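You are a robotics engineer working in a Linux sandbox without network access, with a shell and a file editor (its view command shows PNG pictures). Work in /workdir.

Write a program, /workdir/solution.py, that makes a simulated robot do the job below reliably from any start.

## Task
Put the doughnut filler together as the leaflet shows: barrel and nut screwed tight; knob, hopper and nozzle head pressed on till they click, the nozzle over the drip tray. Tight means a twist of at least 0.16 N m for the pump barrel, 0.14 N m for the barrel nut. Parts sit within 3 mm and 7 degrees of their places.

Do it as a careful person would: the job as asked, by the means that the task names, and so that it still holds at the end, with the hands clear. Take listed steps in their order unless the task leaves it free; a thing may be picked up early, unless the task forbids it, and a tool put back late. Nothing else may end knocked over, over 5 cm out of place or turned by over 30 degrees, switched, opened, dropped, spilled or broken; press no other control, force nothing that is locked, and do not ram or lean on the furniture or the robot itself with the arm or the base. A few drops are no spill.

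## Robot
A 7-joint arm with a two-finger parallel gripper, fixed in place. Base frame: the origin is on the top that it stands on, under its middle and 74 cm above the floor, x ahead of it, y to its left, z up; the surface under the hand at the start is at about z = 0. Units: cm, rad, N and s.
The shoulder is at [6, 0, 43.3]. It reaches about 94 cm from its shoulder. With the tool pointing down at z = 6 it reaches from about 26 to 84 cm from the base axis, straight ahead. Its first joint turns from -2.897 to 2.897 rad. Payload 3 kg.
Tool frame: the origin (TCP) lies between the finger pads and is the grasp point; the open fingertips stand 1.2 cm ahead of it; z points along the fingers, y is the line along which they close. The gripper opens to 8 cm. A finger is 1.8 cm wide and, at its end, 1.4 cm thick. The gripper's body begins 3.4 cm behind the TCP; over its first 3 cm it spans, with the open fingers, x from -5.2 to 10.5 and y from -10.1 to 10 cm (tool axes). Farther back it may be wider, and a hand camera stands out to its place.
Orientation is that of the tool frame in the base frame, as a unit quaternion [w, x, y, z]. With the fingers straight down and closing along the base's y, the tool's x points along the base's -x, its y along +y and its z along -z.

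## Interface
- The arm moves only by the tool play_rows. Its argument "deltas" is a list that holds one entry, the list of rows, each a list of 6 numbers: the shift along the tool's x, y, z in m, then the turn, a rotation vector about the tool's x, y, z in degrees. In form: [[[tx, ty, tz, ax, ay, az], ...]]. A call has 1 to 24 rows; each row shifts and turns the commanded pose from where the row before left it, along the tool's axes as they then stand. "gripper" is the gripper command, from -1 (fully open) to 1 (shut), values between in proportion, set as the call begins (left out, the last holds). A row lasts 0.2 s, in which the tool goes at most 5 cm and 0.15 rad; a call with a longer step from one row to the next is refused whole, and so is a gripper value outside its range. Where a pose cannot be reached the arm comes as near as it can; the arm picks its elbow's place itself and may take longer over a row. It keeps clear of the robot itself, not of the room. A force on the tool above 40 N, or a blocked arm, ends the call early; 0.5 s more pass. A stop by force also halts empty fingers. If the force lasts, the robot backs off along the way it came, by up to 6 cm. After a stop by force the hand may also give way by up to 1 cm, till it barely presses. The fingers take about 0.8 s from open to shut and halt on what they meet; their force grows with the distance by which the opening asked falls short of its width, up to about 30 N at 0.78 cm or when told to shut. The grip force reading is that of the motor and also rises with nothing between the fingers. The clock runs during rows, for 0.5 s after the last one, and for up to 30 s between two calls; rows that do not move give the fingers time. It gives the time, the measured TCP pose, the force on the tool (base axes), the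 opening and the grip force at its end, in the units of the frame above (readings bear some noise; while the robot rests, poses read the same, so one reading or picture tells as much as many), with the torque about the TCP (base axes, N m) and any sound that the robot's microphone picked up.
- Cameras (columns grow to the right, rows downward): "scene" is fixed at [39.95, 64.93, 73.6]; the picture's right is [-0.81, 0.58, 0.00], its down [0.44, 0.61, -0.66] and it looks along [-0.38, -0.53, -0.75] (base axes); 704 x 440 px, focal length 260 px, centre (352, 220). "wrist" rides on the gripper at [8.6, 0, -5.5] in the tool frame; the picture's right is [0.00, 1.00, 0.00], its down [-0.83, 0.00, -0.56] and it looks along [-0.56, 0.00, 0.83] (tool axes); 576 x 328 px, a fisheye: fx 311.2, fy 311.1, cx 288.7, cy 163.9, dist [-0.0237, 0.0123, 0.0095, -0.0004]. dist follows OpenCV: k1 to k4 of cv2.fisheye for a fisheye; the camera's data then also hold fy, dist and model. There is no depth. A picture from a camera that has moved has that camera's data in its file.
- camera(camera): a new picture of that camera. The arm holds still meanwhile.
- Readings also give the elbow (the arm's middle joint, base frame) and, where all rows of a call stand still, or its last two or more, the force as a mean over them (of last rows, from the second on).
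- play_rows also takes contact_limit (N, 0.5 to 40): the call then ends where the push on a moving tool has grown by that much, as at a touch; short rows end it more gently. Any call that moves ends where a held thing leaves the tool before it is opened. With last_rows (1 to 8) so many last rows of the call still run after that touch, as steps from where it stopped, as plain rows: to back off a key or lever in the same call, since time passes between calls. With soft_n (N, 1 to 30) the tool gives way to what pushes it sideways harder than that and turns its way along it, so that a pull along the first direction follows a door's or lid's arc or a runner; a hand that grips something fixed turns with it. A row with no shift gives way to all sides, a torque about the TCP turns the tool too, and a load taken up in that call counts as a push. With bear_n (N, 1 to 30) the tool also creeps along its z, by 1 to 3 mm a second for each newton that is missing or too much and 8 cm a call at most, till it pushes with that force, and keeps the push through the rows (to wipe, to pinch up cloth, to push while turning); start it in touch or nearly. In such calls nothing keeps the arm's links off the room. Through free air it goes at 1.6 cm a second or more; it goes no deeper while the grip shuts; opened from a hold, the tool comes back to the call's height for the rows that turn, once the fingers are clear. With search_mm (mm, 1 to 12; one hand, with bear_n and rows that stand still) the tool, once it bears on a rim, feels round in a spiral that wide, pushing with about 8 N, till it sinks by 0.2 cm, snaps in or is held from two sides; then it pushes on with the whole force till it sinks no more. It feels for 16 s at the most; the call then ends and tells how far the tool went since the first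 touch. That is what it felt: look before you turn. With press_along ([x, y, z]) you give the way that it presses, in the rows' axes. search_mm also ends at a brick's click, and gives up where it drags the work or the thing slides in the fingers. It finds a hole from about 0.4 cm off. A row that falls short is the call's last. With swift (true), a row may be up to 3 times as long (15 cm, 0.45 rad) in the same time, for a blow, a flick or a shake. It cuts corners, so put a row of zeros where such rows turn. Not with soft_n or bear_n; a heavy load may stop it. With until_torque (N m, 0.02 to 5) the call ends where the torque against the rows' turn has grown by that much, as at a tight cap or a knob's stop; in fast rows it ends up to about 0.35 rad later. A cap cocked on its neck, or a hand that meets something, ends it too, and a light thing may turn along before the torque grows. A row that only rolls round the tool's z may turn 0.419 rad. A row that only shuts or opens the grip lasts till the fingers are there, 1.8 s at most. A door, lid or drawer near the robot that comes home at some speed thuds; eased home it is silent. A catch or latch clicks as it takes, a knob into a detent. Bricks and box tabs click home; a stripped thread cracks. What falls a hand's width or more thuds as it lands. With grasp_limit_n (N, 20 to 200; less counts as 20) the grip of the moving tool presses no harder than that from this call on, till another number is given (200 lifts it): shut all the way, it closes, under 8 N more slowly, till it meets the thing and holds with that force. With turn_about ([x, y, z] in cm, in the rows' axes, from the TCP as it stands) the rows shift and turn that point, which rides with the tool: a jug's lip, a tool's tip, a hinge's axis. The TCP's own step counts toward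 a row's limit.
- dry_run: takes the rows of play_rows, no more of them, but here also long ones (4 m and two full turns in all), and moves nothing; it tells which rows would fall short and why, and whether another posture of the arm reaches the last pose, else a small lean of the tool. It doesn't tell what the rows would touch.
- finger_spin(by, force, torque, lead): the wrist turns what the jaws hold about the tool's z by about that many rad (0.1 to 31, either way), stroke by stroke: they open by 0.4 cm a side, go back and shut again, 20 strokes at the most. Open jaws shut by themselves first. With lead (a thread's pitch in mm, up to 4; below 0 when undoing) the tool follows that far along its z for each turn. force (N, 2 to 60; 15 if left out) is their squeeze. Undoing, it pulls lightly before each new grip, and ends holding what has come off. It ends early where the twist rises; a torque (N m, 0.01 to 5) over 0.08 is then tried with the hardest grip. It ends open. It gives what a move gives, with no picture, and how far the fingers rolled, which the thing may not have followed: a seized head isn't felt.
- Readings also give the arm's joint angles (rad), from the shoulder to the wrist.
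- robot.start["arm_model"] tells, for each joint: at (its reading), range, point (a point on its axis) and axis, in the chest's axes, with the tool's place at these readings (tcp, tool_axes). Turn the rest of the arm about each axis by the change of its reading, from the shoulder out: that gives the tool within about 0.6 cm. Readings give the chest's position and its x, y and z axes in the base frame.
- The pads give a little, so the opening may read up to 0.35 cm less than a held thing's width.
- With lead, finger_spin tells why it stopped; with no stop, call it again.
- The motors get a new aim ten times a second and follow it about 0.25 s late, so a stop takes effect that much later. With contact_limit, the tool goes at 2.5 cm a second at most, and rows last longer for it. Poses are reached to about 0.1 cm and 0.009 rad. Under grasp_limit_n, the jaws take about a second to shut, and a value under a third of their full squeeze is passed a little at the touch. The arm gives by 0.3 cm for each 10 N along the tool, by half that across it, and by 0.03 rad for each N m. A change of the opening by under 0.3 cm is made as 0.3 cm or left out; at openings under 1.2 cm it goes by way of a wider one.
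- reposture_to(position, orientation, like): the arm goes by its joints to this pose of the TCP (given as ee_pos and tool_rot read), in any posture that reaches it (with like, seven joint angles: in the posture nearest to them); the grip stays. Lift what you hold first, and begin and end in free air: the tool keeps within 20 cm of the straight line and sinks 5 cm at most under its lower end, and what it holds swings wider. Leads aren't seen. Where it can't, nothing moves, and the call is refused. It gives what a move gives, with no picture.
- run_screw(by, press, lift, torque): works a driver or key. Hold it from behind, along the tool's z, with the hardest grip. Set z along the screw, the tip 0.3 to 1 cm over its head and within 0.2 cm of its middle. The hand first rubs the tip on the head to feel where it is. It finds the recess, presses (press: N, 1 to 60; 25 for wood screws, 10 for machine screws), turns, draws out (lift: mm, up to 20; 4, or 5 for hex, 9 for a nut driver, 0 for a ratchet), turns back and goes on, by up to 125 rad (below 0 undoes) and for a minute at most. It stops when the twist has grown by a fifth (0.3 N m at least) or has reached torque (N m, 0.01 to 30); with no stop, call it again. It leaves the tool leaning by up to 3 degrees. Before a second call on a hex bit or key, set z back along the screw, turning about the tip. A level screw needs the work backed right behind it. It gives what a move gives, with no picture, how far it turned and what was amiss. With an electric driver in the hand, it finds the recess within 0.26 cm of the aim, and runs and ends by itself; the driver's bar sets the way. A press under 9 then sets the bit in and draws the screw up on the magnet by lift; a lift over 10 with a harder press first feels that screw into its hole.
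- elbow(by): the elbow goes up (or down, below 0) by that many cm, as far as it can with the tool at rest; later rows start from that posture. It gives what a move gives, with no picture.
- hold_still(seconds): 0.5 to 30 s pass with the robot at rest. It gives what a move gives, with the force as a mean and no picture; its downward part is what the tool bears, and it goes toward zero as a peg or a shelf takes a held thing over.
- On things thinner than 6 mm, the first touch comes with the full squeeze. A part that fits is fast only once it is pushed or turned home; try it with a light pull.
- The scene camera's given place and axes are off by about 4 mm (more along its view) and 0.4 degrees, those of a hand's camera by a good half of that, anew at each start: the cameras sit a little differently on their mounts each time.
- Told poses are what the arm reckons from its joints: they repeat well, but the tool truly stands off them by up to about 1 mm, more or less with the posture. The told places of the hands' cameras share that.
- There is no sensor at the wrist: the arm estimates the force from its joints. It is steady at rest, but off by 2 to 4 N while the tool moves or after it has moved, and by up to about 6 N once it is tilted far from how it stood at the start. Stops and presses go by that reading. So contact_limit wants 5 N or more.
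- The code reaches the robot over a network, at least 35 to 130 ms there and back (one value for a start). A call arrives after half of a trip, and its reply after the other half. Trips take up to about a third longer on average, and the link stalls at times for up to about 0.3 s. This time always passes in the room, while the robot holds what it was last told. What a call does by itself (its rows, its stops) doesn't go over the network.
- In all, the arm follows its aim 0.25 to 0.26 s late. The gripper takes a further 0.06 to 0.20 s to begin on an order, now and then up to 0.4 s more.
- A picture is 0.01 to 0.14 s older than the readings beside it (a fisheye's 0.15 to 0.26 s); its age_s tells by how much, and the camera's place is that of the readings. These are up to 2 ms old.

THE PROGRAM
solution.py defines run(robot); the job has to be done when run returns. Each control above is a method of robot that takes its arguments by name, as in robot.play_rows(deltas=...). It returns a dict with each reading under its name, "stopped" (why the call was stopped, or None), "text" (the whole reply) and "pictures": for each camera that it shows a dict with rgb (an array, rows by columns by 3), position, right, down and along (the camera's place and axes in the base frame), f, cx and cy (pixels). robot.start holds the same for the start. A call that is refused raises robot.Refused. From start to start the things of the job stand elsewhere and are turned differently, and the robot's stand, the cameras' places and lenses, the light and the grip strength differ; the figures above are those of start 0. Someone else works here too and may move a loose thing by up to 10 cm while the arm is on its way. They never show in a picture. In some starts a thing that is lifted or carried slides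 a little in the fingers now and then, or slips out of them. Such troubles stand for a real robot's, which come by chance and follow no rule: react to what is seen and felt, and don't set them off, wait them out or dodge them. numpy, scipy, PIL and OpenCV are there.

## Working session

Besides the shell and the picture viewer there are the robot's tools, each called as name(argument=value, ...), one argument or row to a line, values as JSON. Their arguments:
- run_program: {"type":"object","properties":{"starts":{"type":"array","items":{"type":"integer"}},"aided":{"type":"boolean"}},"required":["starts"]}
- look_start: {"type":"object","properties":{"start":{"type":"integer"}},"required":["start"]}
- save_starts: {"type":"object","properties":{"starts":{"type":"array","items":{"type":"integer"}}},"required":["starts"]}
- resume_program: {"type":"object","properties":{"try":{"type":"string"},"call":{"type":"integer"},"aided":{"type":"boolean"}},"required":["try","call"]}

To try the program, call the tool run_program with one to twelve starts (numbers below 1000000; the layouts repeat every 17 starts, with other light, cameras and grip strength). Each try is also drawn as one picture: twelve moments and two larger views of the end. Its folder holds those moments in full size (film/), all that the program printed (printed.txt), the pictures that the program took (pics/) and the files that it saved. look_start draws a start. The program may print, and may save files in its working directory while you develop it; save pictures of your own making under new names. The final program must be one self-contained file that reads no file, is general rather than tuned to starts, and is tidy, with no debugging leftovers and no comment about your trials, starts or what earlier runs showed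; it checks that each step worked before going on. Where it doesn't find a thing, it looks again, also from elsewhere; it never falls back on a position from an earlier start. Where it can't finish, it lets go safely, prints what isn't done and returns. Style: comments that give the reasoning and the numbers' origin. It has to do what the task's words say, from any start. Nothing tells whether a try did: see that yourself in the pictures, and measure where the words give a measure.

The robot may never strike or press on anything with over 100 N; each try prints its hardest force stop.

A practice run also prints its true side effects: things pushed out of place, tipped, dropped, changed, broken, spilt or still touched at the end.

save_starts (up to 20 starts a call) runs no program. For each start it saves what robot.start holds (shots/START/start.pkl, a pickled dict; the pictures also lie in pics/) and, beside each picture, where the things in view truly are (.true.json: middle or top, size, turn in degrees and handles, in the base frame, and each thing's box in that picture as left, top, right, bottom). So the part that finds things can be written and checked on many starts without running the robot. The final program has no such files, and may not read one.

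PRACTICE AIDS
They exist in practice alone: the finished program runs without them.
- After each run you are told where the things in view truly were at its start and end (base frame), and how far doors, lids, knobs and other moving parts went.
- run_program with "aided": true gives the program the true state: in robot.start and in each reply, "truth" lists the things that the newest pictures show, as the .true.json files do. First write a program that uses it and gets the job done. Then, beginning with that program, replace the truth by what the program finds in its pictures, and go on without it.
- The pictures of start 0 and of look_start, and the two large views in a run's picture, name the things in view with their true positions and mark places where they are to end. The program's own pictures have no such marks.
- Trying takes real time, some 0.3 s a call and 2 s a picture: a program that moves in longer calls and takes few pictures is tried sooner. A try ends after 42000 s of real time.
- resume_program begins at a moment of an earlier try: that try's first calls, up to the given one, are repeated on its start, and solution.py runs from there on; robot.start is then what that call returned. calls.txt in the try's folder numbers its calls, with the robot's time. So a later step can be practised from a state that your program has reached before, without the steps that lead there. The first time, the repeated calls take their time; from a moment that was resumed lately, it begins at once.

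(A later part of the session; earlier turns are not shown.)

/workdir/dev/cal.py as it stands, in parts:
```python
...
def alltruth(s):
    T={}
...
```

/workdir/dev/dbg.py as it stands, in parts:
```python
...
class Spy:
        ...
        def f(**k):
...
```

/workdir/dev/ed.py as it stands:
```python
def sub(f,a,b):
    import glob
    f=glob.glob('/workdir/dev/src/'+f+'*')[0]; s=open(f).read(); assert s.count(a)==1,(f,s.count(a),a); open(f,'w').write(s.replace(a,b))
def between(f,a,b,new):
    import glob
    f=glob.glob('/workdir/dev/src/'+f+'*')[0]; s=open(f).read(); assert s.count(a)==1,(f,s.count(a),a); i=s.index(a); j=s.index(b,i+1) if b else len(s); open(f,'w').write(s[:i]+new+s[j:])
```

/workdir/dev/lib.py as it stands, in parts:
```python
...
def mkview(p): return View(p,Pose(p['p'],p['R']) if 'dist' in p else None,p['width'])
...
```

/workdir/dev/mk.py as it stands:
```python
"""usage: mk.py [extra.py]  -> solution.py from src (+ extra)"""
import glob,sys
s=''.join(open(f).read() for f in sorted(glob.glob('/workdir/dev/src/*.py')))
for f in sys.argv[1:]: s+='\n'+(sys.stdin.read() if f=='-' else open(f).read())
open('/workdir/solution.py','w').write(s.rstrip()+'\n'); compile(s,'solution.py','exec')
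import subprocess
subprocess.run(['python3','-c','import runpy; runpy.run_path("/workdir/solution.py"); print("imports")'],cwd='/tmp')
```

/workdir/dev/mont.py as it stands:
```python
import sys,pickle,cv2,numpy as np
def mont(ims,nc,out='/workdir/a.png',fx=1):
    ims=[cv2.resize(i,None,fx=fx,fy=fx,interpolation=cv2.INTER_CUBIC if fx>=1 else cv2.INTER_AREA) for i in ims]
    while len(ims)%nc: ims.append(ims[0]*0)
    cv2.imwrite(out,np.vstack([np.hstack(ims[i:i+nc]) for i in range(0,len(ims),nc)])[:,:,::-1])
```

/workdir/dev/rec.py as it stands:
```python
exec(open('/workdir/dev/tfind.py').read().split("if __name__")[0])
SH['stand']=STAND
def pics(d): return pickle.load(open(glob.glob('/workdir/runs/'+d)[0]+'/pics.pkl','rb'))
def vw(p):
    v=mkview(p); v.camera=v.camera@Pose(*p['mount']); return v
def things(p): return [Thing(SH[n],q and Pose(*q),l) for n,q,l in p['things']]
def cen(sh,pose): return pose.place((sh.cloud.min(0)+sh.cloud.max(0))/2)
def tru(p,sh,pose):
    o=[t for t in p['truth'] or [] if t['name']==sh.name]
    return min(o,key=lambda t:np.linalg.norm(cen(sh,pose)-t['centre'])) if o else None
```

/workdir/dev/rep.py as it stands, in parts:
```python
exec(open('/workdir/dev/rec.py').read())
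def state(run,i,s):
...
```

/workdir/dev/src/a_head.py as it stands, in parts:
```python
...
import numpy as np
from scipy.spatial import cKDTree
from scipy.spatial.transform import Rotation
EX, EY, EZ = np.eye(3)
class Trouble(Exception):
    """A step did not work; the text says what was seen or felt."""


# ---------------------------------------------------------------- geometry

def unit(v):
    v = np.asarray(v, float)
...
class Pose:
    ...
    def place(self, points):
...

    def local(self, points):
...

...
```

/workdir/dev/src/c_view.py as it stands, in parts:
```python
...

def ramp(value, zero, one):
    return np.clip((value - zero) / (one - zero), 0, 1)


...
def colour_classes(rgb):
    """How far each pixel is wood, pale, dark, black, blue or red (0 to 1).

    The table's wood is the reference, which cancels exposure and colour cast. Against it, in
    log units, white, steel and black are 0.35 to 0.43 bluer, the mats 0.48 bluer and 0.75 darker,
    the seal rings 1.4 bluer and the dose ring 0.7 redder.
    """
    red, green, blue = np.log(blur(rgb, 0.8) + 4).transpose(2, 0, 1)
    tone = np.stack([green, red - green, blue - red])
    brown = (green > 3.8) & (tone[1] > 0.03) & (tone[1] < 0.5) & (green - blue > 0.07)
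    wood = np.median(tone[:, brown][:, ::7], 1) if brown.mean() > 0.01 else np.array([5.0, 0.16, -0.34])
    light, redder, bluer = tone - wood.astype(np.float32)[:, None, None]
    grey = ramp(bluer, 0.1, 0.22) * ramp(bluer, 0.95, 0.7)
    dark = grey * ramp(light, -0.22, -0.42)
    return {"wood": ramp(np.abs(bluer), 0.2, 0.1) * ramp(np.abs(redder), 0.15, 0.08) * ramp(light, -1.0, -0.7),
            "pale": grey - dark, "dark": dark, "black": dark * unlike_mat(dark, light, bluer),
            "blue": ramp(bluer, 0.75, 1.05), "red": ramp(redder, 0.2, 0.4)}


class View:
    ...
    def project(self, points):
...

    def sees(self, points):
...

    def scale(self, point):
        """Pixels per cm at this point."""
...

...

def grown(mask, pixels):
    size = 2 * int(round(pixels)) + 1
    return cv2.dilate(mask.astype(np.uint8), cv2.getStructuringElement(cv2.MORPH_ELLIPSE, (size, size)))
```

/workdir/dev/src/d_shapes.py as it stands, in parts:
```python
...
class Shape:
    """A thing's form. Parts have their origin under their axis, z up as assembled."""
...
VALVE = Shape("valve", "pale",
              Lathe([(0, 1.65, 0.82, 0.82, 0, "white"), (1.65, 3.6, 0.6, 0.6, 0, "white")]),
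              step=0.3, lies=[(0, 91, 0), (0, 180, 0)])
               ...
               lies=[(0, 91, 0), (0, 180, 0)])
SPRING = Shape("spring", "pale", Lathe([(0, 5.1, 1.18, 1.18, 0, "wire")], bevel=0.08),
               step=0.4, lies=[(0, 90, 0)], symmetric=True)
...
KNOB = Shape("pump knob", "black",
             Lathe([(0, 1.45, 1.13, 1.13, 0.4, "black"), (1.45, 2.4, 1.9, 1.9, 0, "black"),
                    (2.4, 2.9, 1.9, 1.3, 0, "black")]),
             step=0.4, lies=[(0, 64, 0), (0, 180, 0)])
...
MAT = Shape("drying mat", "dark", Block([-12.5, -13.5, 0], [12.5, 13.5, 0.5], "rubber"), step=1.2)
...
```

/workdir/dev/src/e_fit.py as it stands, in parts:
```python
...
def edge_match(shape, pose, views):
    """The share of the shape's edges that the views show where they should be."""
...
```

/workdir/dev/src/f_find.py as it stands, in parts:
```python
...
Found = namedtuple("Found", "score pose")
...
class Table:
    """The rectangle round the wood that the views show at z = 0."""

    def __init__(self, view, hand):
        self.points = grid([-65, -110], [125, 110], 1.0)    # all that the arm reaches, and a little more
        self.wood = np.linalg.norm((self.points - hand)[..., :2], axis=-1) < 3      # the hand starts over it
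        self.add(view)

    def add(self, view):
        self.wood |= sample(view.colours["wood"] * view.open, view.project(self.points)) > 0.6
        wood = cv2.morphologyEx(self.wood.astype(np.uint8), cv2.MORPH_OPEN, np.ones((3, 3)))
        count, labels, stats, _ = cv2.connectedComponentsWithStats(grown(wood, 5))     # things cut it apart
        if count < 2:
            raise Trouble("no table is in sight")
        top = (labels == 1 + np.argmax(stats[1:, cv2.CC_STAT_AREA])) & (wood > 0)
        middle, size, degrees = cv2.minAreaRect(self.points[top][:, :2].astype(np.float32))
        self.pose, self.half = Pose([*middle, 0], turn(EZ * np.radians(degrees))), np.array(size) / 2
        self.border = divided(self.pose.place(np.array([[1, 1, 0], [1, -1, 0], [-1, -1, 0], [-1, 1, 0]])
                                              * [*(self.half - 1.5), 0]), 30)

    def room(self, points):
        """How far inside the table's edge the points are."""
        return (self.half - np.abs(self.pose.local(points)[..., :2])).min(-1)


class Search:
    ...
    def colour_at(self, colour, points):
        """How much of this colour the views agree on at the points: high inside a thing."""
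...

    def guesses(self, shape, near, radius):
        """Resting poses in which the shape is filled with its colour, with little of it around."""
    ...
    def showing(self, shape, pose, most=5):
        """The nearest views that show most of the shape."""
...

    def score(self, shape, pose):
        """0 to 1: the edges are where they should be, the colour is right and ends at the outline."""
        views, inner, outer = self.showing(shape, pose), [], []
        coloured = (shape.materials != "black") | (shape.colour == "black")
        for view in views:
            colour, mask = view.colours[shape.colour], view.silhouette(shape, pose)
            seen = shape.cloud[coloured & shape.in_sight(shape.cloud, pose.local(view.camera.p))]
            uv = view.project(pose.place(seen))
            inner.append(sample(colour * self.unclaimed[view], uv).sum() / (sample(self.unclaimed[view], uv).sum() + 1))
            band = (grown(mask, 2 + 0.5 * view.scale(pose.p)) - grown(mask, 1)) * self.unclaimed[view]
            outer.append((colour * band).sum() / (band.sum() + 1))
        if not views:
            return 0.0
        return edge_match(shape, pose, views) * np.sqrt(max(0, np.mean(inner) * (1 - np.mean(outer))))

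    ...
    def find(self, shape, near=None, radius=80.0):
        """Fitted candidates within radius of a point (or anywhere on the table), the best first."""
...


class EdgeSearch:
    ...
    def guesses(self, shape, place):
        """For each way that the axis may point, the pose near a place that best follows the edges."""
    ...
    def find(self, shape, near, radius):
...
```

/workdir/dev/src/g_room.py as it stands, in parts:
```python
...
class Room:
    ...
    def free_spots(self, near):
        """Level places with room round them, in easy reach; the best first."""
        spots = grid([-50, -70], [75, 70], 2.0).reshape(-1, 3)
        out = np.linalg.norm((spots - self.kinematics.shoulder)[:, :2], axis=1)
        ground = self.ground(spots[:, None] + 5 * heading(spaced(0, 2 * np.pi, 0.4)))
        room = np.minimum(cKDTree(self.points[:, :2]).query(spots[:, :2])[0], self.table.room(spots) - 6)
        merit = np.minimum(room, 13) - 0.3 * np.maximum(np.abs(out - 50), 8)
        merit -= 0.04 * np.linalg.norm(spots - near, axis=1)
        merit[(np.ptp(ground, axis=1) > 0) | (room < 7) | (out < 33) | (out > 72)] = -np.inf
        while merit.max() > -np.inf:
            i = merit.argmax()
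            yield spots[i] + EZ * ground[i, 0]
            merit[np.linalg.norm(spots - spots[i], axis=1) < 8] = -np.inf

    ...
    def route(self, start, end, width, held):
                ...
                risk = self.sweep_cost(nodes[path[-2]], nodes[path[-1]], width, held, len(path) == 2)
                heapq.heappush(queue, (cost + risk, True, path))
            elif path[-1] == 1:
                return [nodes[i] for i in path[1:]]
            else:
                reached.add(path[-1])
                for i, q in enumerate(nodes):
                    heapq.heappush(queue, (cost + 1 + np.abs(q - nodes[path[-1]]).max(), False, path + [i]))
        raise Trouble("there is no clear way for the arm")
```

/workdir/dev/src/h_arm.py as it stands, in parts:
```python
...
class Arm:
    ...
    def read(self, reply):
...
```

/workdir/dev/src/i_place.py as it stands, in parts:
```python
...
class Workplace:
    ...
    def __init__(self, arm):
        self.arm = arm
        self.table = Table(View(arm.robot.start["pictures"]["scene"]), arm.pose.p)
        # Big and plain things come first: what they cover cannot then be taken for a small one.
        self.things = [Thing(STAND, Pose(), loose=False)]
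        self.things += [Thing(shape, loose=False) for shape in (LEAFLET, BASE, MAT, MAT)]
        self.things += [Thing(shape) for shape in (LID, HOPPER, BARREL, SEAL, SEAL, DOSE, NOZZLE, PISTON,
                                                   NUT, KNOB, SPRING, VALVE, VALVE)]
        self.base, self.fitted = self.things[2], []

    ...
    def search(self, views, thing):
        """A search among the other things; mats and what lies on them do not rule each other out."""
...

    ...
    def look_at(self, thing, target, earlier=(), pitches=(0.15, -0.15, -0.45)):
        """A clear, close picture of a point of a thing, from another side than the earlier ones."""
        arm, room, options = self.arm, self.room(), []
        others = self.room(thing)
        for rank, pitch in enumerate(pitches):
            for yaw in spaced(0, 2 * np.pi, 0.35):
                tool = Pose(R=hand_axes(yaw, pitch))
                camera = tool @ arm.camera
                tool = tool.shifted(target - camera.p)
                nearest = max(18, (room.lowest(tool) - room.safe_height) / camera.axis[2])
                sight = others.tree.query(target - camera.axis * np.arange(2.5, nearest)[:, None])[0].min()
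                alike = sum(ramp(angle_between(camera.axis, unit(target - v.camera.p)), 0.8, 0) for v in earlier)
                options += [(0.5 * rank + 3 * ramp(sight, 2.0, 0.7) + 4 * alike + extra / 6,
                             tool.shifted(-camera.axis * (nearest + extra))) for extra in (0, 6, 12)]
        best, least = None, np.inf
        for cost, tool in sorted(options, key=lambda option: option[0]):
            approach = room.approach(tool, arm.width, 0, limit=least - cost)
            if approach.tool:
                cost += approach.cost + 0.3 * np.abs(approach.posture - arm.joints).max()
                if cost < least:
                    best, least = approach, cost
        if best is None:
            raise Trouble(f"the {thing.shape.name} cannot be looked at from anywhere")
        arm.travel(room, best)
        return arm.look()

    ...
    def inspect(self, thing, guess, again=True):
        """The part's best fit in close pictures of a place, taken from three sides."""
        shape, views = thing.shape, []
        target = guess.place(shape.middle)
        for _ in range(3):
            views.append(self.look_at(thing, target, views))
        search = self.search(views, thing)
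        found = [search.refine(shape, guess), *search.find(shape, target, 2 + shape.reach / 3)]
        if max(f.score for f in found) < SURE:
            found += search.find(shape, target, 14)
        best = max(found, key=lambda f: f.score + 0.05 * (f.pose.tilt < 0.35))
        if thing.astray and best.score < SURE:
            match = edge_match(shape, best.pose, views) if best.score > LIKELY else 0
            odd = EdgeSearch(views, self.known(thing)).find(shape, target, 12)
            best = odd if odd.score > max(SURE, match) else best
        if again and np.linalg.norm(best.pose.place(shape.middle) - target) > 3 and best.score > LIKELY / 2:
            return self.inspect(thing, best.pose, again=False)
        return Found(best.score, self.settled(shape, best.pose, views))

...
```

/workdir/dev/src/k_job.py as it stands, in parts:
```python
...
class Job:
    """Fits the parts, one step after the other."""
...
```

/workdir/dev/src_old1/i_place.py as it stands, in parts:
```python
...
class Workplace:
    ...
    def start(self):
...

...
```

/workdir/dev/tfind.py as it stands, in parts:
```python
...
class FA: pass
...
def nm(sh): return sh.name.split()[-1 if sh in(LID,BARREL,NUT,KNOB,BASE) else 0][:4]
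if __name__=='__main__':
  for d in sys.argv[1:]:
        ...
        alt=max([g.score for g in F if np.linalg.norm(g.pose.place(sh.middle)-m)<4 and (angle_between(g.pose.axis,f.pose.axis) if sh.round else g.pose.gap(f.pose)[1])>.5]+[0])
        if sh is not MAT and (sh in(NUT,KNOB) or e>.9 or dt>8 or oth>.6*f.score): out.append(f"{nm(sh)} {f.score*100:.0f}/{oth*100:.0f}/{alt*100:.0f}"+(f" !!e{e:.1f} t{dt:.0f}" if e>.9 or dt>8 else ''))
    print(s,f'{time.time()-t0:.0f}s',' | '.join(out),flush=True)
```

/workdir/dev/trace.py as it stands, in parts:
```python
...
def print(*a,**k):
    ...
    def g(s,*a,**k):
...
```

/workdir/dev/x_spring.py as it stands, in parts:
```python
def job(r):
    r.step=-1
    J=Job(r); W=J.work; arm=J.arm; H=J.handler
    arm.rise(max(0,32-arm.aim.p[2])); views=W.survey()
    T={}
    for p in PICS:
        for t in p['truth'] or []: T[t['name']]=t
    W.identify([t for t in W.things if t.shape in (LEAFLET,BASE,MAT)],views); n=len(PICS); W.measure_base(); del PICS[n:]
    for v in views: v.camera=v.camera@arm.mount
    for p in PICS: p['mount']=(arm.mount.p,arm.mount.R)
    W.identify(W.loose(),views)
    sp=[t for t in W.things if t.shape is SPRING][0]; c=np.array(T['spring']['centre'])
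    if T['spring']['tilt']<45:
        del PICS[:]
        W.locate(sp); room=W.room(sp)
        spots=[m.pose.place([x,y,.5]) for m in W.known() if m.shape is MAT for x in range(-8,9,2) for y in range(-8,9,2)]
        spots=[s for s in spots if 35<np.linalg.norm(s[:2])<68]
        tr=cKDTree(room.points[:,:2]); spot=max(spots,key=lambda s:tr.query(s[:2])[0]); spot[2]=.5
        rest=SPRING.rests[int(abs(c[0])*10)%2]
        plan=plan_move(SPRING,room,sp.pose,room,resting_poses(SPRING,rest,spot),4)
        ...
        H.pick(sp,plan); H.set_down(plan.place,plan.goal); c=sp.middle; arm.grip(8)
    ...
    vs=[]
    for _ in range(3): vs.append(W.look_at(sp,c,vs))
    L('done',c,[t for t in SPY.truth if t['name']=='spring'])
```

run_program(
  starts=[117,15,49,1,2,5],
  aided=true,
)

```text
start 117: the program ran to its end; ended at 78 s after 51 calls; force stops 0; side effects: none; picture: runs/041_start117/film.png
truly, at the start (base frame, cm): filler base middle [33.9, 7.5, 3.7], turned -43.0 degrees; valve middle [25.6, 25.3, 2.3], turned -53.0 degrees; seal ring middle [1.1, 46.6, 0.5], turned -126.0 degrees; valve middle [50.4, 18.8, 1.8], turned 3.0 degrees; seal ring middle [8.6, 37.6, 1.0], turned -41.0 degrees; hopper lid middle [67.5, -9.5, 2.2], turned -45.0 degrees; spring middle [54.5, 6.5, 1.2], turned -135.0 degrees; piston middle [42.8, 16.7, 4.5], turned -124.0 degrees; dose ring middle [46.3, -34.9, 0.6], turned -69.0 degrees; hopper middle [22.9, 44.5, 6.0], turned -81.0 degrees; nozzle head middle [45.5, 26.5, 2.3], turned 132.0 degrees; pump barrel middle [45.9, -9.5, 2.5], turned -5.0 degrees; barrel nut middle [76.3, -19.8, 0.8], turned 180.0 degrees; pump knob middle [17.0, 28.3, 2.0], turned -45.0 degrees; leaflet middle [78.2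, 7.6, 13.3], turned -42.0 degrees; drying mat middle [59.0, -10.3, 0.3], turned -45.0 degrees
truly, at the end (base frame, cm): filler base middle [33.9, 7.5, 3.7], turned -43.0 degrees; valve middle [25.6, 25.3, 2.3], turned -53.0 degrees; seal ring middle [1.1, 46.6, 0.5], turned -126.0 degrees; valve middle [50.4, 18.8, 1.8], turned 3.0 degrees; seal ring middle [8.6, 37.6, 1.0], turned -41.0 degrees; hopper lid middle [67.5, -9.5, 2.2], turned -45.0 degrees; spring middle [54.5, 6.5, 1.2], turned -135.0 degrees; piston middle [42.8, 16.7, 4.5], turned -124.0 degrees; hopper middle [22.9, 44.5, 6.0], turned -81.0 degrees; nozzle head middle [45.5, 26.5, 2.3], turned 132.0 degrees; pump barrel middle [45.9, -9.5, 2.5], turned -5.0 degrees; barrel nut middle [76.3, -19.8, 0.8], turned 180.0 degrees; pump knob middle [17.0, 28.3, 2.0], turned -45.0 degrees; drying mat middle [59.0, -10.3, 0.3], turned -45.0 degrees; leaflet middle [78.2, 7.6, 13.3], turned -42.0 degrees; drying mat middle [16.6, 32.2, 0.3], turned -45.0 degrees

start 15: the program ran to its end; ended at 76 s after 49 calls; force stops 0; side effects: none; picture: runs/041_start15/film.png
truly, at the start (base frame, cm): filler base middle [33.9, 7.5, 3.7], turned -43.0 degrees; valve middle [25.6, 25.3, 2.3], turned -53.0 degrees; seal ring middle [1.1, 46.6, 0.5], turned -126.0 degrees; valve middle [50.4, 18.8, 1.8], turned 3.0 degrees; seal ring middle [8.6, 37.6, 1.0], turned -41.0 degrees; hopper lid middle [67.5, -9.5, 2.2], turned -45.0 degrees; spring middle [54.5, 6.5, 1.2], turned -135.0 degrees; piston middle [42.8, 16.7, 4.5], turned -124.0 degrees; dose ring middle [46.3, -34.9, 0.6], turned -69.0 degrees; hopper middle [22.9, 44.5, 6.0], turned -81.0 degrees; nozzle head middle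 [45.5, 26.5, 2.3], turned 132.0 degrees; pump barrel middle [45.9, -9.5, 2.5], turned -5.0 degrees; barrel nut middle [76.3, -19.8, 0.8], turned 180.0 degrees; pump knob middle [17.0, 28.3, 2.0], turned -45.0 degrees; drying mat middle [16.6, 32.2, 0.3], turned -45.0 degrees
truly, at the end (base frame, cm): filler base middle [33.9, 7.5, 3.7], turned -43.0 degrees; valve middle [25.6, 25.3, 2.3], turned -53.0 degrees; seal ring middle [1.1, 46.6, 0.5], turned -126.0 degrees; valve middle [50.4, 18.8, 1.8], turned 3.0 degrees; seal ring middle [8.6, 37.6, 1.0], turned -41.0 degrees; hopper lid middle [67.5, -9.5, 2.2], turned -45.0 degrees; spring middle [54.5, 6.5, 1.2], turned -135.0 degrees; piston middle [42.8, 16.7, 4.5], turned -124.0 degrees; dose ring middle [46.3, -34.9, 0.6], turned -69.0 degrees; hopper middle [22.9, 44.5, 6.0], turned -81.0 degrees; nozzle head middle [45.5, 26.5, 2.3], turned 132.0 degrees; pump barrel middle [45.9, -9.5, 2.5], turned -5.0 degrees; barrel nut middle [76.3, -19.8, 0.8], turned 180.0 degrees; pump knob middle [17.0, 28.3, 2.0], turned -45.0 degrees; drying mat middle [59.0, -10.3, 0.3], turned -45.0 degrees; leaflet middle [78.2, 7.6, 13.3], turned -42.0 degrees

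start 49: the program ran to its end; ended at 84 s after 51 calls; force stops 0; side effects: none; picture: runs/041_start49/film.png
truly, at the start (base frame, cm): filler base middle [33.9, 7.5, 3.7], turned -43.0 degrees; valve middle [25.6, 25.3, 2.3], turned -53.0 degrees; seal ring middle [1.1, 46.6, 0.5], turned -126.0 degrees; valve middle [50.4, 18.8, 1.8], turned 3.0 degrees; seal ring middle [8.6, 37.6, 1.0], turned -41.0 degrees; hopper lid middle [67.5, -9.5, 2.2], turned -45.0 degrees; spring middle [54.5, 6.5, 1.2], turned -135.0 degrees; piston middle [42.8, 16.7, 4.5], turned -124.0 degrees; dose ring middle [46.3, -34.9, 0.6], turned -69.0 degrees; hopper middle [22.9, 44.5, 6.0], turned -81.0 degrees; nozzle head middle [45.5, 26.5, 2.3], turned 132.0 degrees; pump barrel middle [45.9, -9.5, 2.5], turned -5.0 degrees; barrel nut middle [76.3, -19.8, 0.8], turned 180.0 degrees; pump knob middle [17.0, 28.3, 2.0], turned -45.0 degrees; leaflet middle [78.2, 7.6, 13.3], turned -42.0 degrees; drying mat middle [59.0, -10.3, 0.3], turned -45.0 degrees
truly, at the end (base frame, cm): filler base middle [33.9, 7.5, 3.7], turned -43.0 degrees; valve middle [25.6, 25.3, 2.3], turned -53.0 degrees; seal ring middle [1.1, 46.6, 0.5], turned -126.0 degrees; valve middle [50.4, 18.8, 1.8], turned 3.0 degrees; seal ring middle [8.6, 37.6, 1.0], turned -41.0 degrees; hopper lid middle [67.5, -9.5, 2.2], turned -45.0 degrees; spring middle [54.5, 6.5, 1.2], turned -135.0 degrees; piston middle [42.8, 16.7, 4.5], turned -124.0 degrees; dose ring middle [46.3, -34.9, 0.6], turned -69.0 degrees; hopper middle [22.9, 44.5, 6.0], turned -81.0 degrees; nozzle head middle [45.5, 26.5, 2.3], turned 132.0 degrees; pump barrel middle [45.9, -9.5, 2.5], turned -5.0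 degrees; pump knob middle [17.0, 28.3, 2.0], turned -45.0 degrees; drying mat middle [59.0, -10.3, 0.3], turned -45.0 degrees; leaflet middle [78.2, 7.6, 13.3], turned -42.0 degrees; drying mat middle [16.6, 32.2, 0.3], turned -45.0 degrees

start 1: the program ran to its end; ended at 146 s after 106 calls; force stops 0; side effects: none; picture: runs/041_start1/film.png
truly, at the start (base frame, cm): filler base middle [37.2, 9.3, 3.7], turned -42.0 degrees; valve middle [37.8, -9.3, 1.8], turned -63.0 degrees; seal ring middle [11.0, 47.9, 1.0], turned -73.0 degrees; valve middle [68.2, -14.4, 2.3], turned -46.0 degrees; seal ring middle [3.4, 34.6, 1.0], turned -42.0 degrees; hopper lid middle [63.7, -22.6, 2.2], turned -116.0 degrees; spring middle [49.4, 17.8, 2.6], turned -30.0 degrees; piston middle [60.2, -6.7, 5.0], turned -25.0 degrees; dose ring middle [45.9, -7.3, 1.1], turned 141.0 degrees; hopper middle [22.2, 40.9, 6.0], turned 137.0 degrees; nozzle head middle [32.8, 38.9, 2.8], turned 133.0 degrees; pump barrel middle [40.5, -34.5, 2.0], turned -39.0 degrees; barrel nut middle [49.2, -17.7, 1.2], turned 120.0 degrees; pump knob middle [20.5, 1.5, 1.5], turned -142.0 degrees; drying mat middle [15.7, 36.3, 0.3], turned -42.0 degrees
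truly, at the end (base frame, cm): filler base middle [37.2, 9.3, 3.7], turned -42.0 degrees; valve middle [37.8, -9.3, 1.8], turned -63.0 degrees; seal ring middle [11.0, 47.9, 1.0], turned -73.0 degrees; valve middle [68.2, -14.4, 2.3], turned -46.0 degrees; seal ring middle [3.4, 34.6, 1.0], turned -42.0 degrees; hopper lid middle [63.7, -22.6, 2.2], turned -116.0 degrees; spring middle [59.9, 1.9, 3.1], turned -46.0 degrees; piston middle [60.2, -6.7, 5.0], turned -25.0 degrees; dose ring middle [45.9, -7.3, 1.1], turned 141.0 degrees; hopper middle [22.2, 40.9, 6.0], turned 137.0 degrees; nozzle head middle [32.8, 38.9, 2.8], turned 133.0 degrees; pump barrel middle [40.5, -34.5, 2.0], turned -39.0 degrees; barrel nut middle [49.2, -17.7, 1.2], turned 120.0 degrees; pump knob middle [20.5, 1.5, 1.5], turned -142.0 degrees; drying mat middle [60.6, -9.4, 0.3], turned -45.0 degrees; leaflet middle [76.3, 10.2, 13.3], turned -45.0 degrees

start 2: the program ran to its end; ended at 168 s after 109 calls; force stops 0; side effects: none; picture: runs/041_start2/film.png
truly, at the start (base frame, cm): filler base middle [37.0, 2.6, 3.7], turned -38.0 degrees; valve middle [43.4, 28.6, 1.8], turned -175.0 degrees; seal ring middle [24.1, 21.0, 1.0], turned 142.0 degrees; valve middle [43.0, -24.1, 2.3], turned 74.0 degrees; seal ring middle [30.3, 25.2, 1.0], turned -141.0 degrees; hopper lid middle [65.6, -30.4, 2.2], turned 74.0 degrees; spring middle [22.9, -11.4, 2.6], turned -10.0 degrees; piston middle [32.6, -17.2, 4.5], turned -104.0 degrees; dose ring middle [58.6, -21.4, 1.1], turned -83.0 degrees; hopper middle [21.9, 35.3, 6.0], turned 56.0 degrees; nozzle head middle [-5.8, 29.8, 2.3], turned -161.0 degrees; pump barrel middle [44.1, 15.3, 2.0],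 turned -58.0 degrees; barrel nut middle [54.1, -11.5, 1.3], turned -16.0 degrees; pump knob middle [11.3, 29.7, 2.0], turned 66.0 degrees; leaflet middle [73.5, 3.7, 13.3], turned -44.0 degrees; drying mat middle [58.2, -20.9, 0.3], turned -30.0 degrees
truly, at the end (base frame, cm): filler base middle [37.0, 2.6, 3.7], turned -38.0 degrees; valve middle [43.4, 28.6, 1.8], turned -175.0 degrees; seal ring middle [24.1, 21.0, 1.0], turned 142.0 degrees; valve middle [43.0, -24.1, 2.3], turned 74.0 degrees; seal ring middle [30.3, 25.2, 1.0], turned -141.0 degrees; hopper lid middle [65.6, -30.4, 2.2], turned 74.0 degrees; spring middle [65.1, -15.8, 1.7], turned -150.0 degrees; piston middle [32.6, -17.2, 4.5], turned -104.0 degrees; dose ring middle [58.6, -21.4, 1.1], turned -83.0 degrees; hopper middle [21.9, 35.3, 6.0], turned 56.0 degrees; nozzle head middle [-5.8, 29.8, 2.3], turned -161.0 degrees; pump barrel middle [44.1, 15.3, 2.0], turned -58.0 degrees; barrel nut middle [54.1, -11.5, 1.3], turned -16.0 degrees; pump knob middle [11.3, 29.7, 2.0], turned 66.0 degrees; drying mat middle [58.2, -20.9, 0.3], turned -30.0 degrees; leaflet middle [73.5, 3.7, 13.3], turned -44.0 degrees

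start 5: the program ran to its end; ended at 164 s after 104 calls; force stops 0; side effects: none; picture: runs/041_start5/film.png
truly, at the start (base frame, cm): filler base middle [32.1, 19.5, 3.7], turned -86.0 degrees; valve middle [37.2, 49.1, 2.3], turned -150.0 degrees; seal ring middle [32.0, 39.0, 1.0], turned 60.0 degrees; valve middle [30.3, -18.2, 2.3], turned -47.0 degrees; seal ring middle [52.0, 47.8, 0.5], turned 132.0 degrees; hopper lid middle [41.7, -10.4, 2.2], turned -176.0 degrees; spring middle [22.2, -26.6, 2.6], turned -128.0 degrees; piston middle [28.4, 0.6, 5.0], turned 131.0 degrees; dose ring middle [17.5, 14.2, 0.6], turned 148.0 degrees; hopper middle [37.1, 59.7, 6.0], turned 109.0 degrees; nozzle head middle [51.6, 37.2, 2.3], turned -81.0 degrees; pump barrel middle [26.9, -8.7, 2.5], turned 33.0 degrees; barrel nut middle [44.3, -20.9, 1.3], turned -126.0 degrees; pump knob middle [48.8, 29.2, 1.5], turned 128.0 degrees; leaflet middle [60.2, -0.4, 13.3], turned -93.0 degrees; drying mat middle [34.5, -9.0, 0.3], turned -90.0 degrees
truly, at the end (base frame, cm): filler base middle [32.1, 19.5, 3.7], turned -86.0 degrees; valve middle [37.2, 49.1, 2.3], turned -150.0 degrees; seal ring middle [32.0, 39.0, 1.0], turned 60.0 degrees; valve middle [30.3, -18.2, 2.3], turned -47.0 degrees; seal ring middle [52.0, 47.8, 0.5], turned 132.0 degrees; hopper lid middle [41.7, -10.4, 2.2], turned -176.0 degrees; spring middle [18.1, 51.4, 3.1], turned 2.0 degrees; piston middle [28.4, 0.6, 5.0], turned 131.0 degrees; dose ring middle [17.5, 14.2, 0.6], turned 148.0 degrees; hopper middle [37.1, 59.7, 6.0], turned 109.0 degrees; nozzle head middle [51.6, 37.2, 2.3], turned -81.0 degrees; pump barrel middle [26.9, -8.7, 2.5], turned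 33.0 degrees; barrel nut middle [44.3, -20.9, 1.3], turned -126.0 degrees; pump knob middle [48.8, 29.2, 1.5], turned 128.0 degrees; drying mat middle [26.3, 48.3, 0.3], turned -87.0 degrees
```

```bash
cd /workdir; cat runs/041*/log.txt | grep -E 'CRASH|Error' ; cat > dev/tspring.py <<'E'
exec(open('/workdir/dev/rec.py').read())
def load(d):
    s=int(d.split('start')[1]); P=pickle.load(open(d+'/pics.pkl','rb')); r=FA(); r.start=pickle.load(open(f'/workdir/shots/{s if s<34 else s%17}/start.pkl','rb')); W=Job(r).work
    sv=[vw(p) for p in P if p['tag']=='survey']
    for v in sv: W.table.add(v)
    W.things=things(P[-1]); W.base=W.things[2]
    return s,P,W,sv,[vw(p) for p in P[-3:]],[t for t in W.things if t.shape is SPRING][0],np.array([t for t in P[-1]['truth'] if t['name']=='spring'][0]['centre'])
def crop(v,c,im=None,n=96):
    uv=v.project(c); k=v.scale(c)*9/n
    M=np.array([[k,0,uv[0]-k*n/2],[0,k,uv[1]-k*n/2]]); im=v.rgb[...,::-1] if im is None else np.dstack([im*255]*3).astype(np.uint8)
    return cv2.warpAffine(np.ascontiguousarray(im),M,(n,n),flags=cv2.INTER_LINEAR|cv2.WARP_INVERSE_MAP)
if __name__=='__main__':
  rows=[]
  for d in sorted(glob.glob('/workdir/runs/041*')):
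    s,P,W,sv,cv,sp,c=load(d); out=[]
    for vs,a in ((sv,()),(cv,(c+[4,3,0],14))):
        S=W.search(vs,sp); F=S.find(SPRING,*a)
        out.append(' '.join(f"{f.score*100:.0f}{'*'*int(np.linalg.norm(f.pose.place(SPRING.middle)-c)<.9)}" for f in F[:7]))
    print(s,' | '.join(out))
    vs=sorted([v for v in sv if v.sees(c)],key=lambda v:-v.scale(c))[:3]+cv[:2]
    rows.append(np.hstack([x for v in vs for x in (crop(v,c),crop(v,c,v.colours[SPRING.colour]))]))
  cv2.imwrite('/workdir/a.png',np.vstack(rows))
E
python3 dev/mk.py; rm -f a.png; python3 dev/tspring.py
```

```text
imports
1 77* 28 27 26 23 23 23 | 78* 78* 36 36 35 35 34
117 35* 35* 35* 34* 28 27* 19 | 43* 43* 43* 43* 21 17 15*
15 34* 34* 33* 29 27* 27 22* | 39* 39* 39* 39* 21 19 19
2 37 27 27 24 24 22 21 | 41* 40* 39* 27* 26* 25 22
49 34* 33* 32* 27 26 22 18 | 42* 42* 42* 24* 23* 21 19
5 86* 37 37 32 28 26 26 | 77* 77* 35 34 33 33 32
```

View /workdir/a.png

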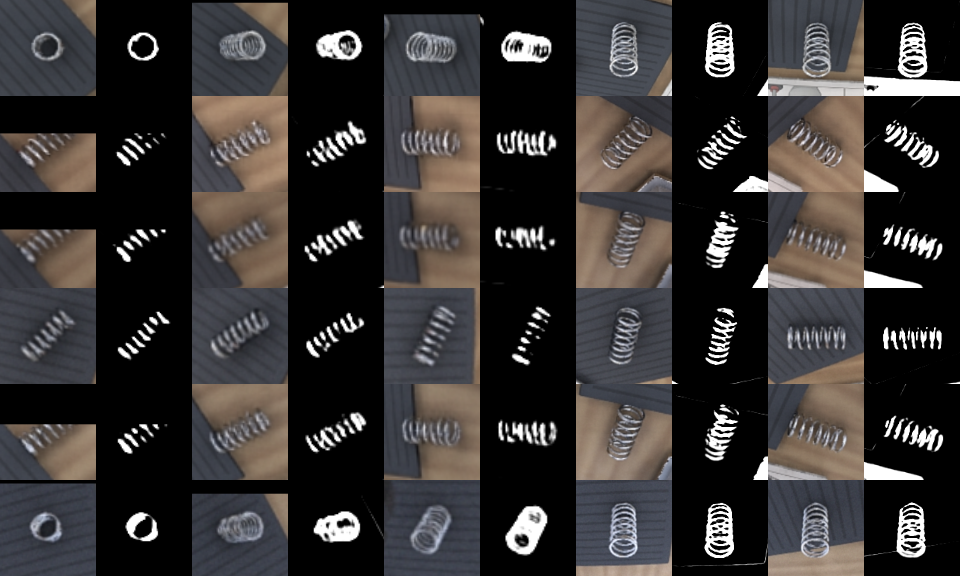

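```bash
cd /workdir; python3 - <<'E'
exec(open('dev/ed.py').read())
sub('a_head','from scipy.spatial import cKDTree','from scipy.spatial import ConvexHull, cKDTree')
sub('c_view','is wood, pale, dark, black, blue or red (0 to 1).','is wood, pale, coil, dark, black, blue or red (0 to 1).')
sub('c_view','''    dark = grey * ramp(light, -0.22, -0.42)
''','''    dark = grey * ramp(light, -0.22, -0.42)
    # Of a lying spring only the lit tops of the turns are pale: stripes up to 12 pixels apart.
    coil = cv2.morphologyEx(grey - dark, cv2.MORPH_CLOSE, cv2.getStructuringElement(cv2.MORPH_ELLIPSE, (13, 13)))
''')
sub('c_view','''"pale": grey - dark, "dark"''','''"pale": grey - dark, "coil": coil, "dark"''')
sub('d_sh','Shape("spring", "pale"','Shape("spring", "coil"')
sub('f_find','''"""The rectangle round the wood that the views show at z = 0."""''','''"""The outline of the wood that the views show at z = 0, and the rectangle round it."""''')
sub('f_find','''        middle, size, degrees = cv2''','''        self.sides = ConvexHull(self.points[top][:, :2]).equations
        middle, size, degrees = cv2''')
sub('f_find','''        """How far inside the table's edge the points are."""
        return (self.half - np.abs(self.pose.local(points)[..., :2])).min(-1)
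''','''        """How far inside the rectangle the points are."""
        return (self.half - np.abs(self.pose.local(points)[..., :2])).min(-1)

    def support(self, points):
        """How far inside the outline the points are; beyond it the table is hidden, or rounded off."""
        return -(points[..., :2] @ self.sides[:, :2].T + self.sides[:, 2]).max(-1)
''')
sub('f_find','''        return edge_match(shape, pose, views) * np.sqrt(''','''        credit = 1.0 if self.table.support(pose.place(shape.middle)) > 0 else 0.6      # else it may be the floor
        return credit * edge_match(shape, pose, views) * np.sqrt(''')
sub('g_room','self.table.room(spots) - 6','self.table.support(spots) - 6')
sub('i_place','NUT, KNOB, SPRING, VALVE, VALVE','NUT, KNOB, VALVE, VALVE, SPRING')
E
python3 dev/mk.py; sed -i "s/{'\*'\*int(np.linalg.norm(f.pose.place(SPRING.middle)-c)<.9)}/{'*' if np.linalg.norm(f.pose.place(SPRING.middle)-c)<.9 else '(%.0f)'%W.table.support(f.pose.p)}/" dev/tspring.py; python3 dev/tspring.py
```

```text
imports
1 86* 32(30) 30(31) 30(27) 25(30) 24(27) 24(31) | 90* 43(31) 43(30) 41(26) 41(29) 41(30) 40(29)
117 47* 47* 47* 46* 37* 34(31) 27(30) | 57* 57* 57* 56* 24(32) 19(30) 17(30)
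15 42* 41* 39(30) 37* 36(31) 34* 31(30) | 49* 49* 49* 48* 29(30) 28(30) 26(30)
2 39(4) 39(3) 31(33) 27(3) 27(4) 25(34) 24(3) | 54* 54* 53* 50* 48* 35(33) 32(32)
49 44* 42* 42* 41* 34(30) 34(30) 28(31) | 54* 54* 54* 52* 30* 30(30) 26(30)
5 88* 38(30) 38(28) 28(26) 28(30) 25(30) 23(29) | 89* 41(31) 40(26) 39(30) 38(29) 38(30) 37(28)
```

```bash
cd /workdir; cat > /tmp/t.py <<'E'
exec(open('/workdir/dev/tspring.py').read().split('if __name__')[0])
rows=[]
for d in ['2','15','5']:
    s,P,W,sv,cv,sp,c=load('/workdir/runs/041_start'+d); S=W.search(sv,sp); F=S.find(SPRING)
    G=S.guesses(SPRING,W.table.pose.p,80); print([int(np.linalg.norm(g.place(SPRING.middle)-c)) for g in G], S.colour_at('coil',np.array([c*[1,1,0]+EZ*z for z in (.9,1.5,2.4,3.06,3.9)])).round(2))
    row=[]
    for f in [f for f in F if np.linalg.norm(f.pose.place(SPRING.middle)-c)>1][:4]:
        m=f.pose.place(SPRING.middle); v=S.showing(SPRING,f.pose)[0]; print('  ',round(f.score,2),m.round(0),len(S.showing(SPRING,f.pose)),round(f.pose.tilt,1)); row+=[crop(v,m),crop(v,m,v.colours['coil']*S.unclaimed[v])]
    rows.append(np.hstack(row))
cv2.imwrite('/workdir/a.png',np.vstack(rows))
E
rm a.png; python3 /tmp/t.py
```

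```text
[58, 1, 1, 39, 43, 57, 57, 41, 38, 50, 41, 50, 38] [0.72 0.86 0.91 0.74 0.57]
   0.39 [ 73. -53.   1.] 3 1.7
   0.39 [ 73. -53.   1.] 3 1.5
   0.31 [ 65. -15.   3.] 5 0.2
   0.27 [ 61. -65.   1.] 2 1.6
[2, 1, 3, 34, 0, 0, 0, 1, 1, 1, 1, 1] [0.85 0.94 0.93 0.86 0.46]
   0.39 [54.  6.  2.] 5 0.3
   0.36 [53.  7.  3.] 4 0.1
   0.31 [55.  6.  3.] 4 0.1
   0.27 [55.  6.  1.] 5 1.6
[0, 104, 106, 98, 1, 1, 1, 1, 107, 2, 1, 1] [0.83 0.83 0.83 0.79 0.79]
   0.38 [18. 53.  1.] 5 1.5
   0.38 [18. 53.  1.] 5 1.6
   0.28 [17. 52.  1.] 5 1.5
   0.28 [17. 52.  1.] 5 1.6
```

View /workdir/a.png

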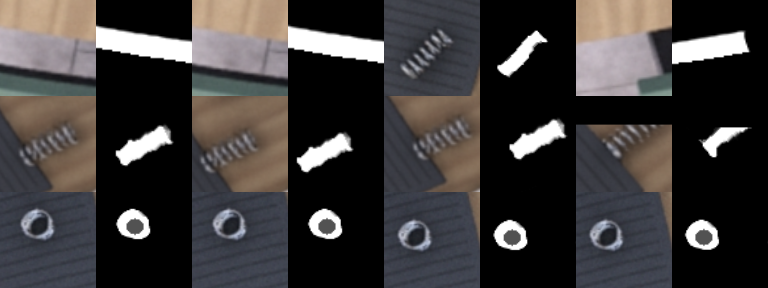

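```bash
cd /workdir; python3 - <<'E'
exec(open('dev/ed.py').read())
between('c_view','    # Of a lying spring','    return {"wood"','''    # A spring shows as the lit tops of its turns: thin pale lines, up to 12 pixels apart.
    lines = (grey - dark) * ramp(cv2.morphologyEx(light, cv2.MORPH_TOPHAT, disc(4)), 0.04, 0.1)
    coil = cv2.morphologyEx(lines, cv2.MORPH_CLOSE, disc(6))
''')
between('c_view','def grown(mask',None,'')
sub('c_view','def ramp(value','''def disc(radius):
    size = 2 * int(round(radius)) + 1
    return cv2.getStructuringElement(cv2.MORPH_ELLIPSE, (size, size))


def grown(mask, pixels):
    return cv2.dilate(mask.astype(np.uint8), disc(pixels))


def ramp(value''')
E
python3 dev/mk.py; sed -i "s/'(%.0f)'%W.table.support(f.pose.p)/'~' if np.linalg.norm(f.pose.place(SPRING.middle)-c)<4 else ''/" dev/tspring.py; python3 dev/tspring.py; sed -i 's/coil = cv2.morphologyEx(lines, cv2.MORPH_CLOSE, disc(6))/coil = cv2.erode(cv2.dilate(lines, disc(6)), disc(4))/' dev/src/c_view.py;  python3 dev/mk.py;python3 dev/tspring.py
```

```text
imports
1 85* 32~ 30~ 30~ 26~ 25~ 25~ | 90* 43~ 43~ 41~ 41~ 41~ 40~
117 47* 47* 47* 46* 37* 34~ 27~ | 57* 57* 56* 53* 32~ 24~ 19~
15 41* 41* 40~ 37* 35~ 34* 31~ | 49* 49* 48* 48* 29~ 28~ 25~
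2 40* 39* 31~ 28~ 26* 25~ 19~ | 54* 54* 53* 50* 48* 35~ 32~
49 45* 43* 42* 42* 40* 34~ 34~ | 54* 53* 53* 52* 30* 29~ 26~
5 90* 38~ 38~ 28~ 28~ 26~ 23~ | 89* 41~ 41~ 39~ 39~ 38~ 37~
imports
1 88* 35~ 29~ 28~ 27~ 27~ 26~ | 89* 43~ 42~ 41~ 41~ 40~ 39~
117 59* 58* 58* 55* 43* 41~ 40~ | 62* 62* 62* 58* 36~ 27* 26~
15 52* 51* 44* 41* 39~ 36~ 34~ | 55* 54* 54* 53* 31~ 24~ 24~
2 50* 49* 36~ 36~ 33~ 28~ 28~ | 60* 59* 59* 55* 44* 38~ 32~
49 54* 54* 54* 51* 41~ 40~ 39~ | 60* 60* 60* 58* 32~ 32~ 30*
5 86* 41~ 40~ 29~ 29~ 23~ 23~ | 87* 87* 41~ 39~ 39~ 38~ 36~
```

```bash
cd /workdir; python3 - <<'E'
exec(open('dev/ed.py').read())
sub('a_head','''    """A step did not work; the text says what was seen or felt."""
''','''    """A step did not work; the text says what was seen or felt."""


class OutOfReach(Trouble):
    """No move was found for something, so none was made."""
''')
sub('i_place','raise Trouble(f"the {thing.shape.name} cannot be looked','raise OutOfReach(f"the {thing.shape.name} cannot be looked')
sub('g_room','raise Trouble("there is no clear way','raise OutOfReach("there is no clear way')
sub('i_place','''        for _ in range(3):
            views.append(self.look_at(thing, target, views))
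        search''','''        try:
            for _ in range(3):
                views.append(self.look_at(thing, target, views))
        except OutOfReach:
            if len(views) < 2:
                return Found(0.0, None)
        search''')
sub('i_place','''            return self.inspect(thing, best.pose, again=False)
''','''            closer = self.inspect(thing, best.pose, again=False)
            if closer.pose:
                return closer
''')
sub('c_view','''thin pale lines, up to 12 pixels apart.
''','''thin pale lines, up to 12 pixels apart,
    # that end some 2 pixels short of its sides.
''')
E
python3 dev/mk.py; cat > dev/tall.py <<'E'
exec(open('/workdir/dev/rec.py').read())
for d in sys.argv[1:]:
    s=int(d.split('start')[1]); P=pickle.load(open(d+'/pics.pkl','rb'))[:22]; r=FA(); r.start=pickle.load(open(f'/workdir/shots/{s if s<34 else s%17}/start.pkl','rb')); W=Job(r).work
    vs=[mkview(p) for p in P if p['tag'] in('in','out','survey')]
    for v in vs: W.table.add(v)
    out=[]; ms=99
    for th in W.things[1:]:
        sh=th.shape; F=W.search(vs,th).find(sh)
        if not F: out.append(sh.name+' NONE'); continue
        f=F[0]; c=cen(sh,f.pose); th.pose=f.pose
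        T=[t for p in P for t in p.get('truth') or [] if t['name']==sh.name] or [t for t in alltruth(s%17) if t['name']==sh.name]
        e,dt=min([(np.linalg.norm(c-t['centre']),abs(np.degrees(f.pose.tilt)-t['tilt'])) for t in T] or [(0,0)])
        if th.loose: ms=min(ms,W.table.support(c))
        if sh is not MAT and (sh is SPRING or e>.9 or dt>9 or f.score<.5): out.append(f"{nm(sh)} {f.score*100:.0f}"+(f" !!e{e:.1f} t{dt:.0f}" if e>.9 or dt>9 else ''))
    print(s,f'sup{ms:.0f}',' | '.join(out),flush=True)
E
(OMP_NUM_THREADS=1 python3 dev/tall.py runs/008_start? runs/005_start14 > /tmp/a.txt 2>&1 &) ; OMP_NUM_THREADS=1 python3 dev/tall.py runs/041* runs/022_start17 runs/022_start23 runs/026_start47 runs/019_start3 2>&1 | tail -20; sleep 20; cat /tmp/a.txt
```

```text
imports
1 sup16 base 68 !!e1.1 t0 | dose 88 !!e1.3 t8 | nozz 48 !!e1.0 t4 | nut 60 !!e1.1 t1 | knob 59 !!e1.6 t52 | valv 68 !!e1.0 t1 | spri 85
117 sup14 knob 34 | spri 59
15 sup14 knob 35 !!e46.6 t10 | spri 51
2 sup3 base 72 !!e1.1 t0 | seal 94 !!e1.0 t1 | seal 92 !!e0.9 t1 | nozz 57 !!e1.1 t5 | knob 38 !!e103.7 t9 | spri 51 !!e0.9 t1
49 sup14 nozz 49 | knob 36 | spri 54 !!e1.1 t5
5 sup21 base 73 !!e0.9 t0 | seal 96 !!e1.0 t4 | dose 73 !!e0.9 t6 | knob 58 !!e0.7 t28 | spri 85
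17 sup16 barr 45 | nozz 55 !!e0.7 t10 | knob 51 !!e0.6 t13 | spri 72
23 sup16 knob 61 !!e0.3 t26 | spri 69
47 sup99 leaflet NONE | filler base NONE | drying mat NONE | drying mat NONE | hopper lid NONE | hopper NONE | pump barrel NONE | seal ring NONE | seal ring NONE | dose ring NONE | nozzle head NONE | piston NONE | barrel nut NONE | pump knob NONE | valve NONE | valve NONE | spring NONE
3 sup99 leaflet NONE | filler base NONE | drying mat NONE | drying mat NONE | hopper lid NONE | hopper NONE | pump barrel NONE | seal ring NONE | seal ring NONE | dose ring NONE | nozzle head NONE | piston NONE | barrel nut NONE | pump knob NONE | valve NONE | valve NONE | spring NONE
0 sup17 base 73 !!e1.2 t0 | seal 96 !!e0.9 t2 | dose 94 !!e1.1 t7 | nozz 53 !!e1.2 t13 | knob 53 !!e0.8 t31 | valv 79 !!e1.0 t1 | valv 71 !!e1.0 t0 | spri 80
1 sup16 base 74 !!e1.0 t0 | seal 97 !!e1.0 t1 | dose 91 !!e1.0 t6 | nut 55 !!e1.0 t9 | knob 54 !!e0.9 t61 | valv 78 !!e0.9 t1 | spri 73
2 sup3 base 75 !!e1.2 t0 | seal 93 !!e0.9 t1 | seal 92 !!e1.0 t3 | dose 88 !!e0.9 t2 | nozz 65 !!e0.9 t13 | knob 37 !!e103.3 t19 | valv 74 !!e1.0 t1 | spri 79
3 sup12 nozz 57 !!e0.7 t10 | knob 52 !!e0.7 t37 | spri 77
4 sup17 knob 32 | spri 77
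5 sup19 base 72 !!e1.0 t0 | seal 95 !!e1.1 t3 | dose 58 !!e1.0 t4 | spri 80
6 sup15 knob 61 !!e0.5 t25 | spri 67
7 sup14 knob 53 !!e0.4 t26 | spri 72
```

```bash
cd /workdir; cat > /tmp/t.py <<'E'
exec(open('/workdir/dev/rec.py').read())
ims=[]
for d in ['041_start2','041_start117','041_start5','008_start0','008_start3','008_start4','008_start6','008_start7','008_start8','005_start14']:
    s=int(d.split('start')[1]); P=pics(d)[:22]; r=FA(); r.start=pickle.load(open(f'/workdir/shots/{s%17}/start.pkl','rb')); T=Job(r).work.table
    for p in P:
        if p['tag'] in('in','out','survey'): T.add(mkview(p))
    ims.append(np.dstack([(T.room(T.points)>0)*120,(T.support(T.points)>0)*120,T.wood*255]).astype(np.uint8)[:,15:-15])
cv2.imwrite('/workdir/a.png',np.vstack([np.hstack(ims[:5]),np.hstack(ims[5:])]))
E
rm a.png; python3 /tmp/t.py
```

```text
(no output)
```

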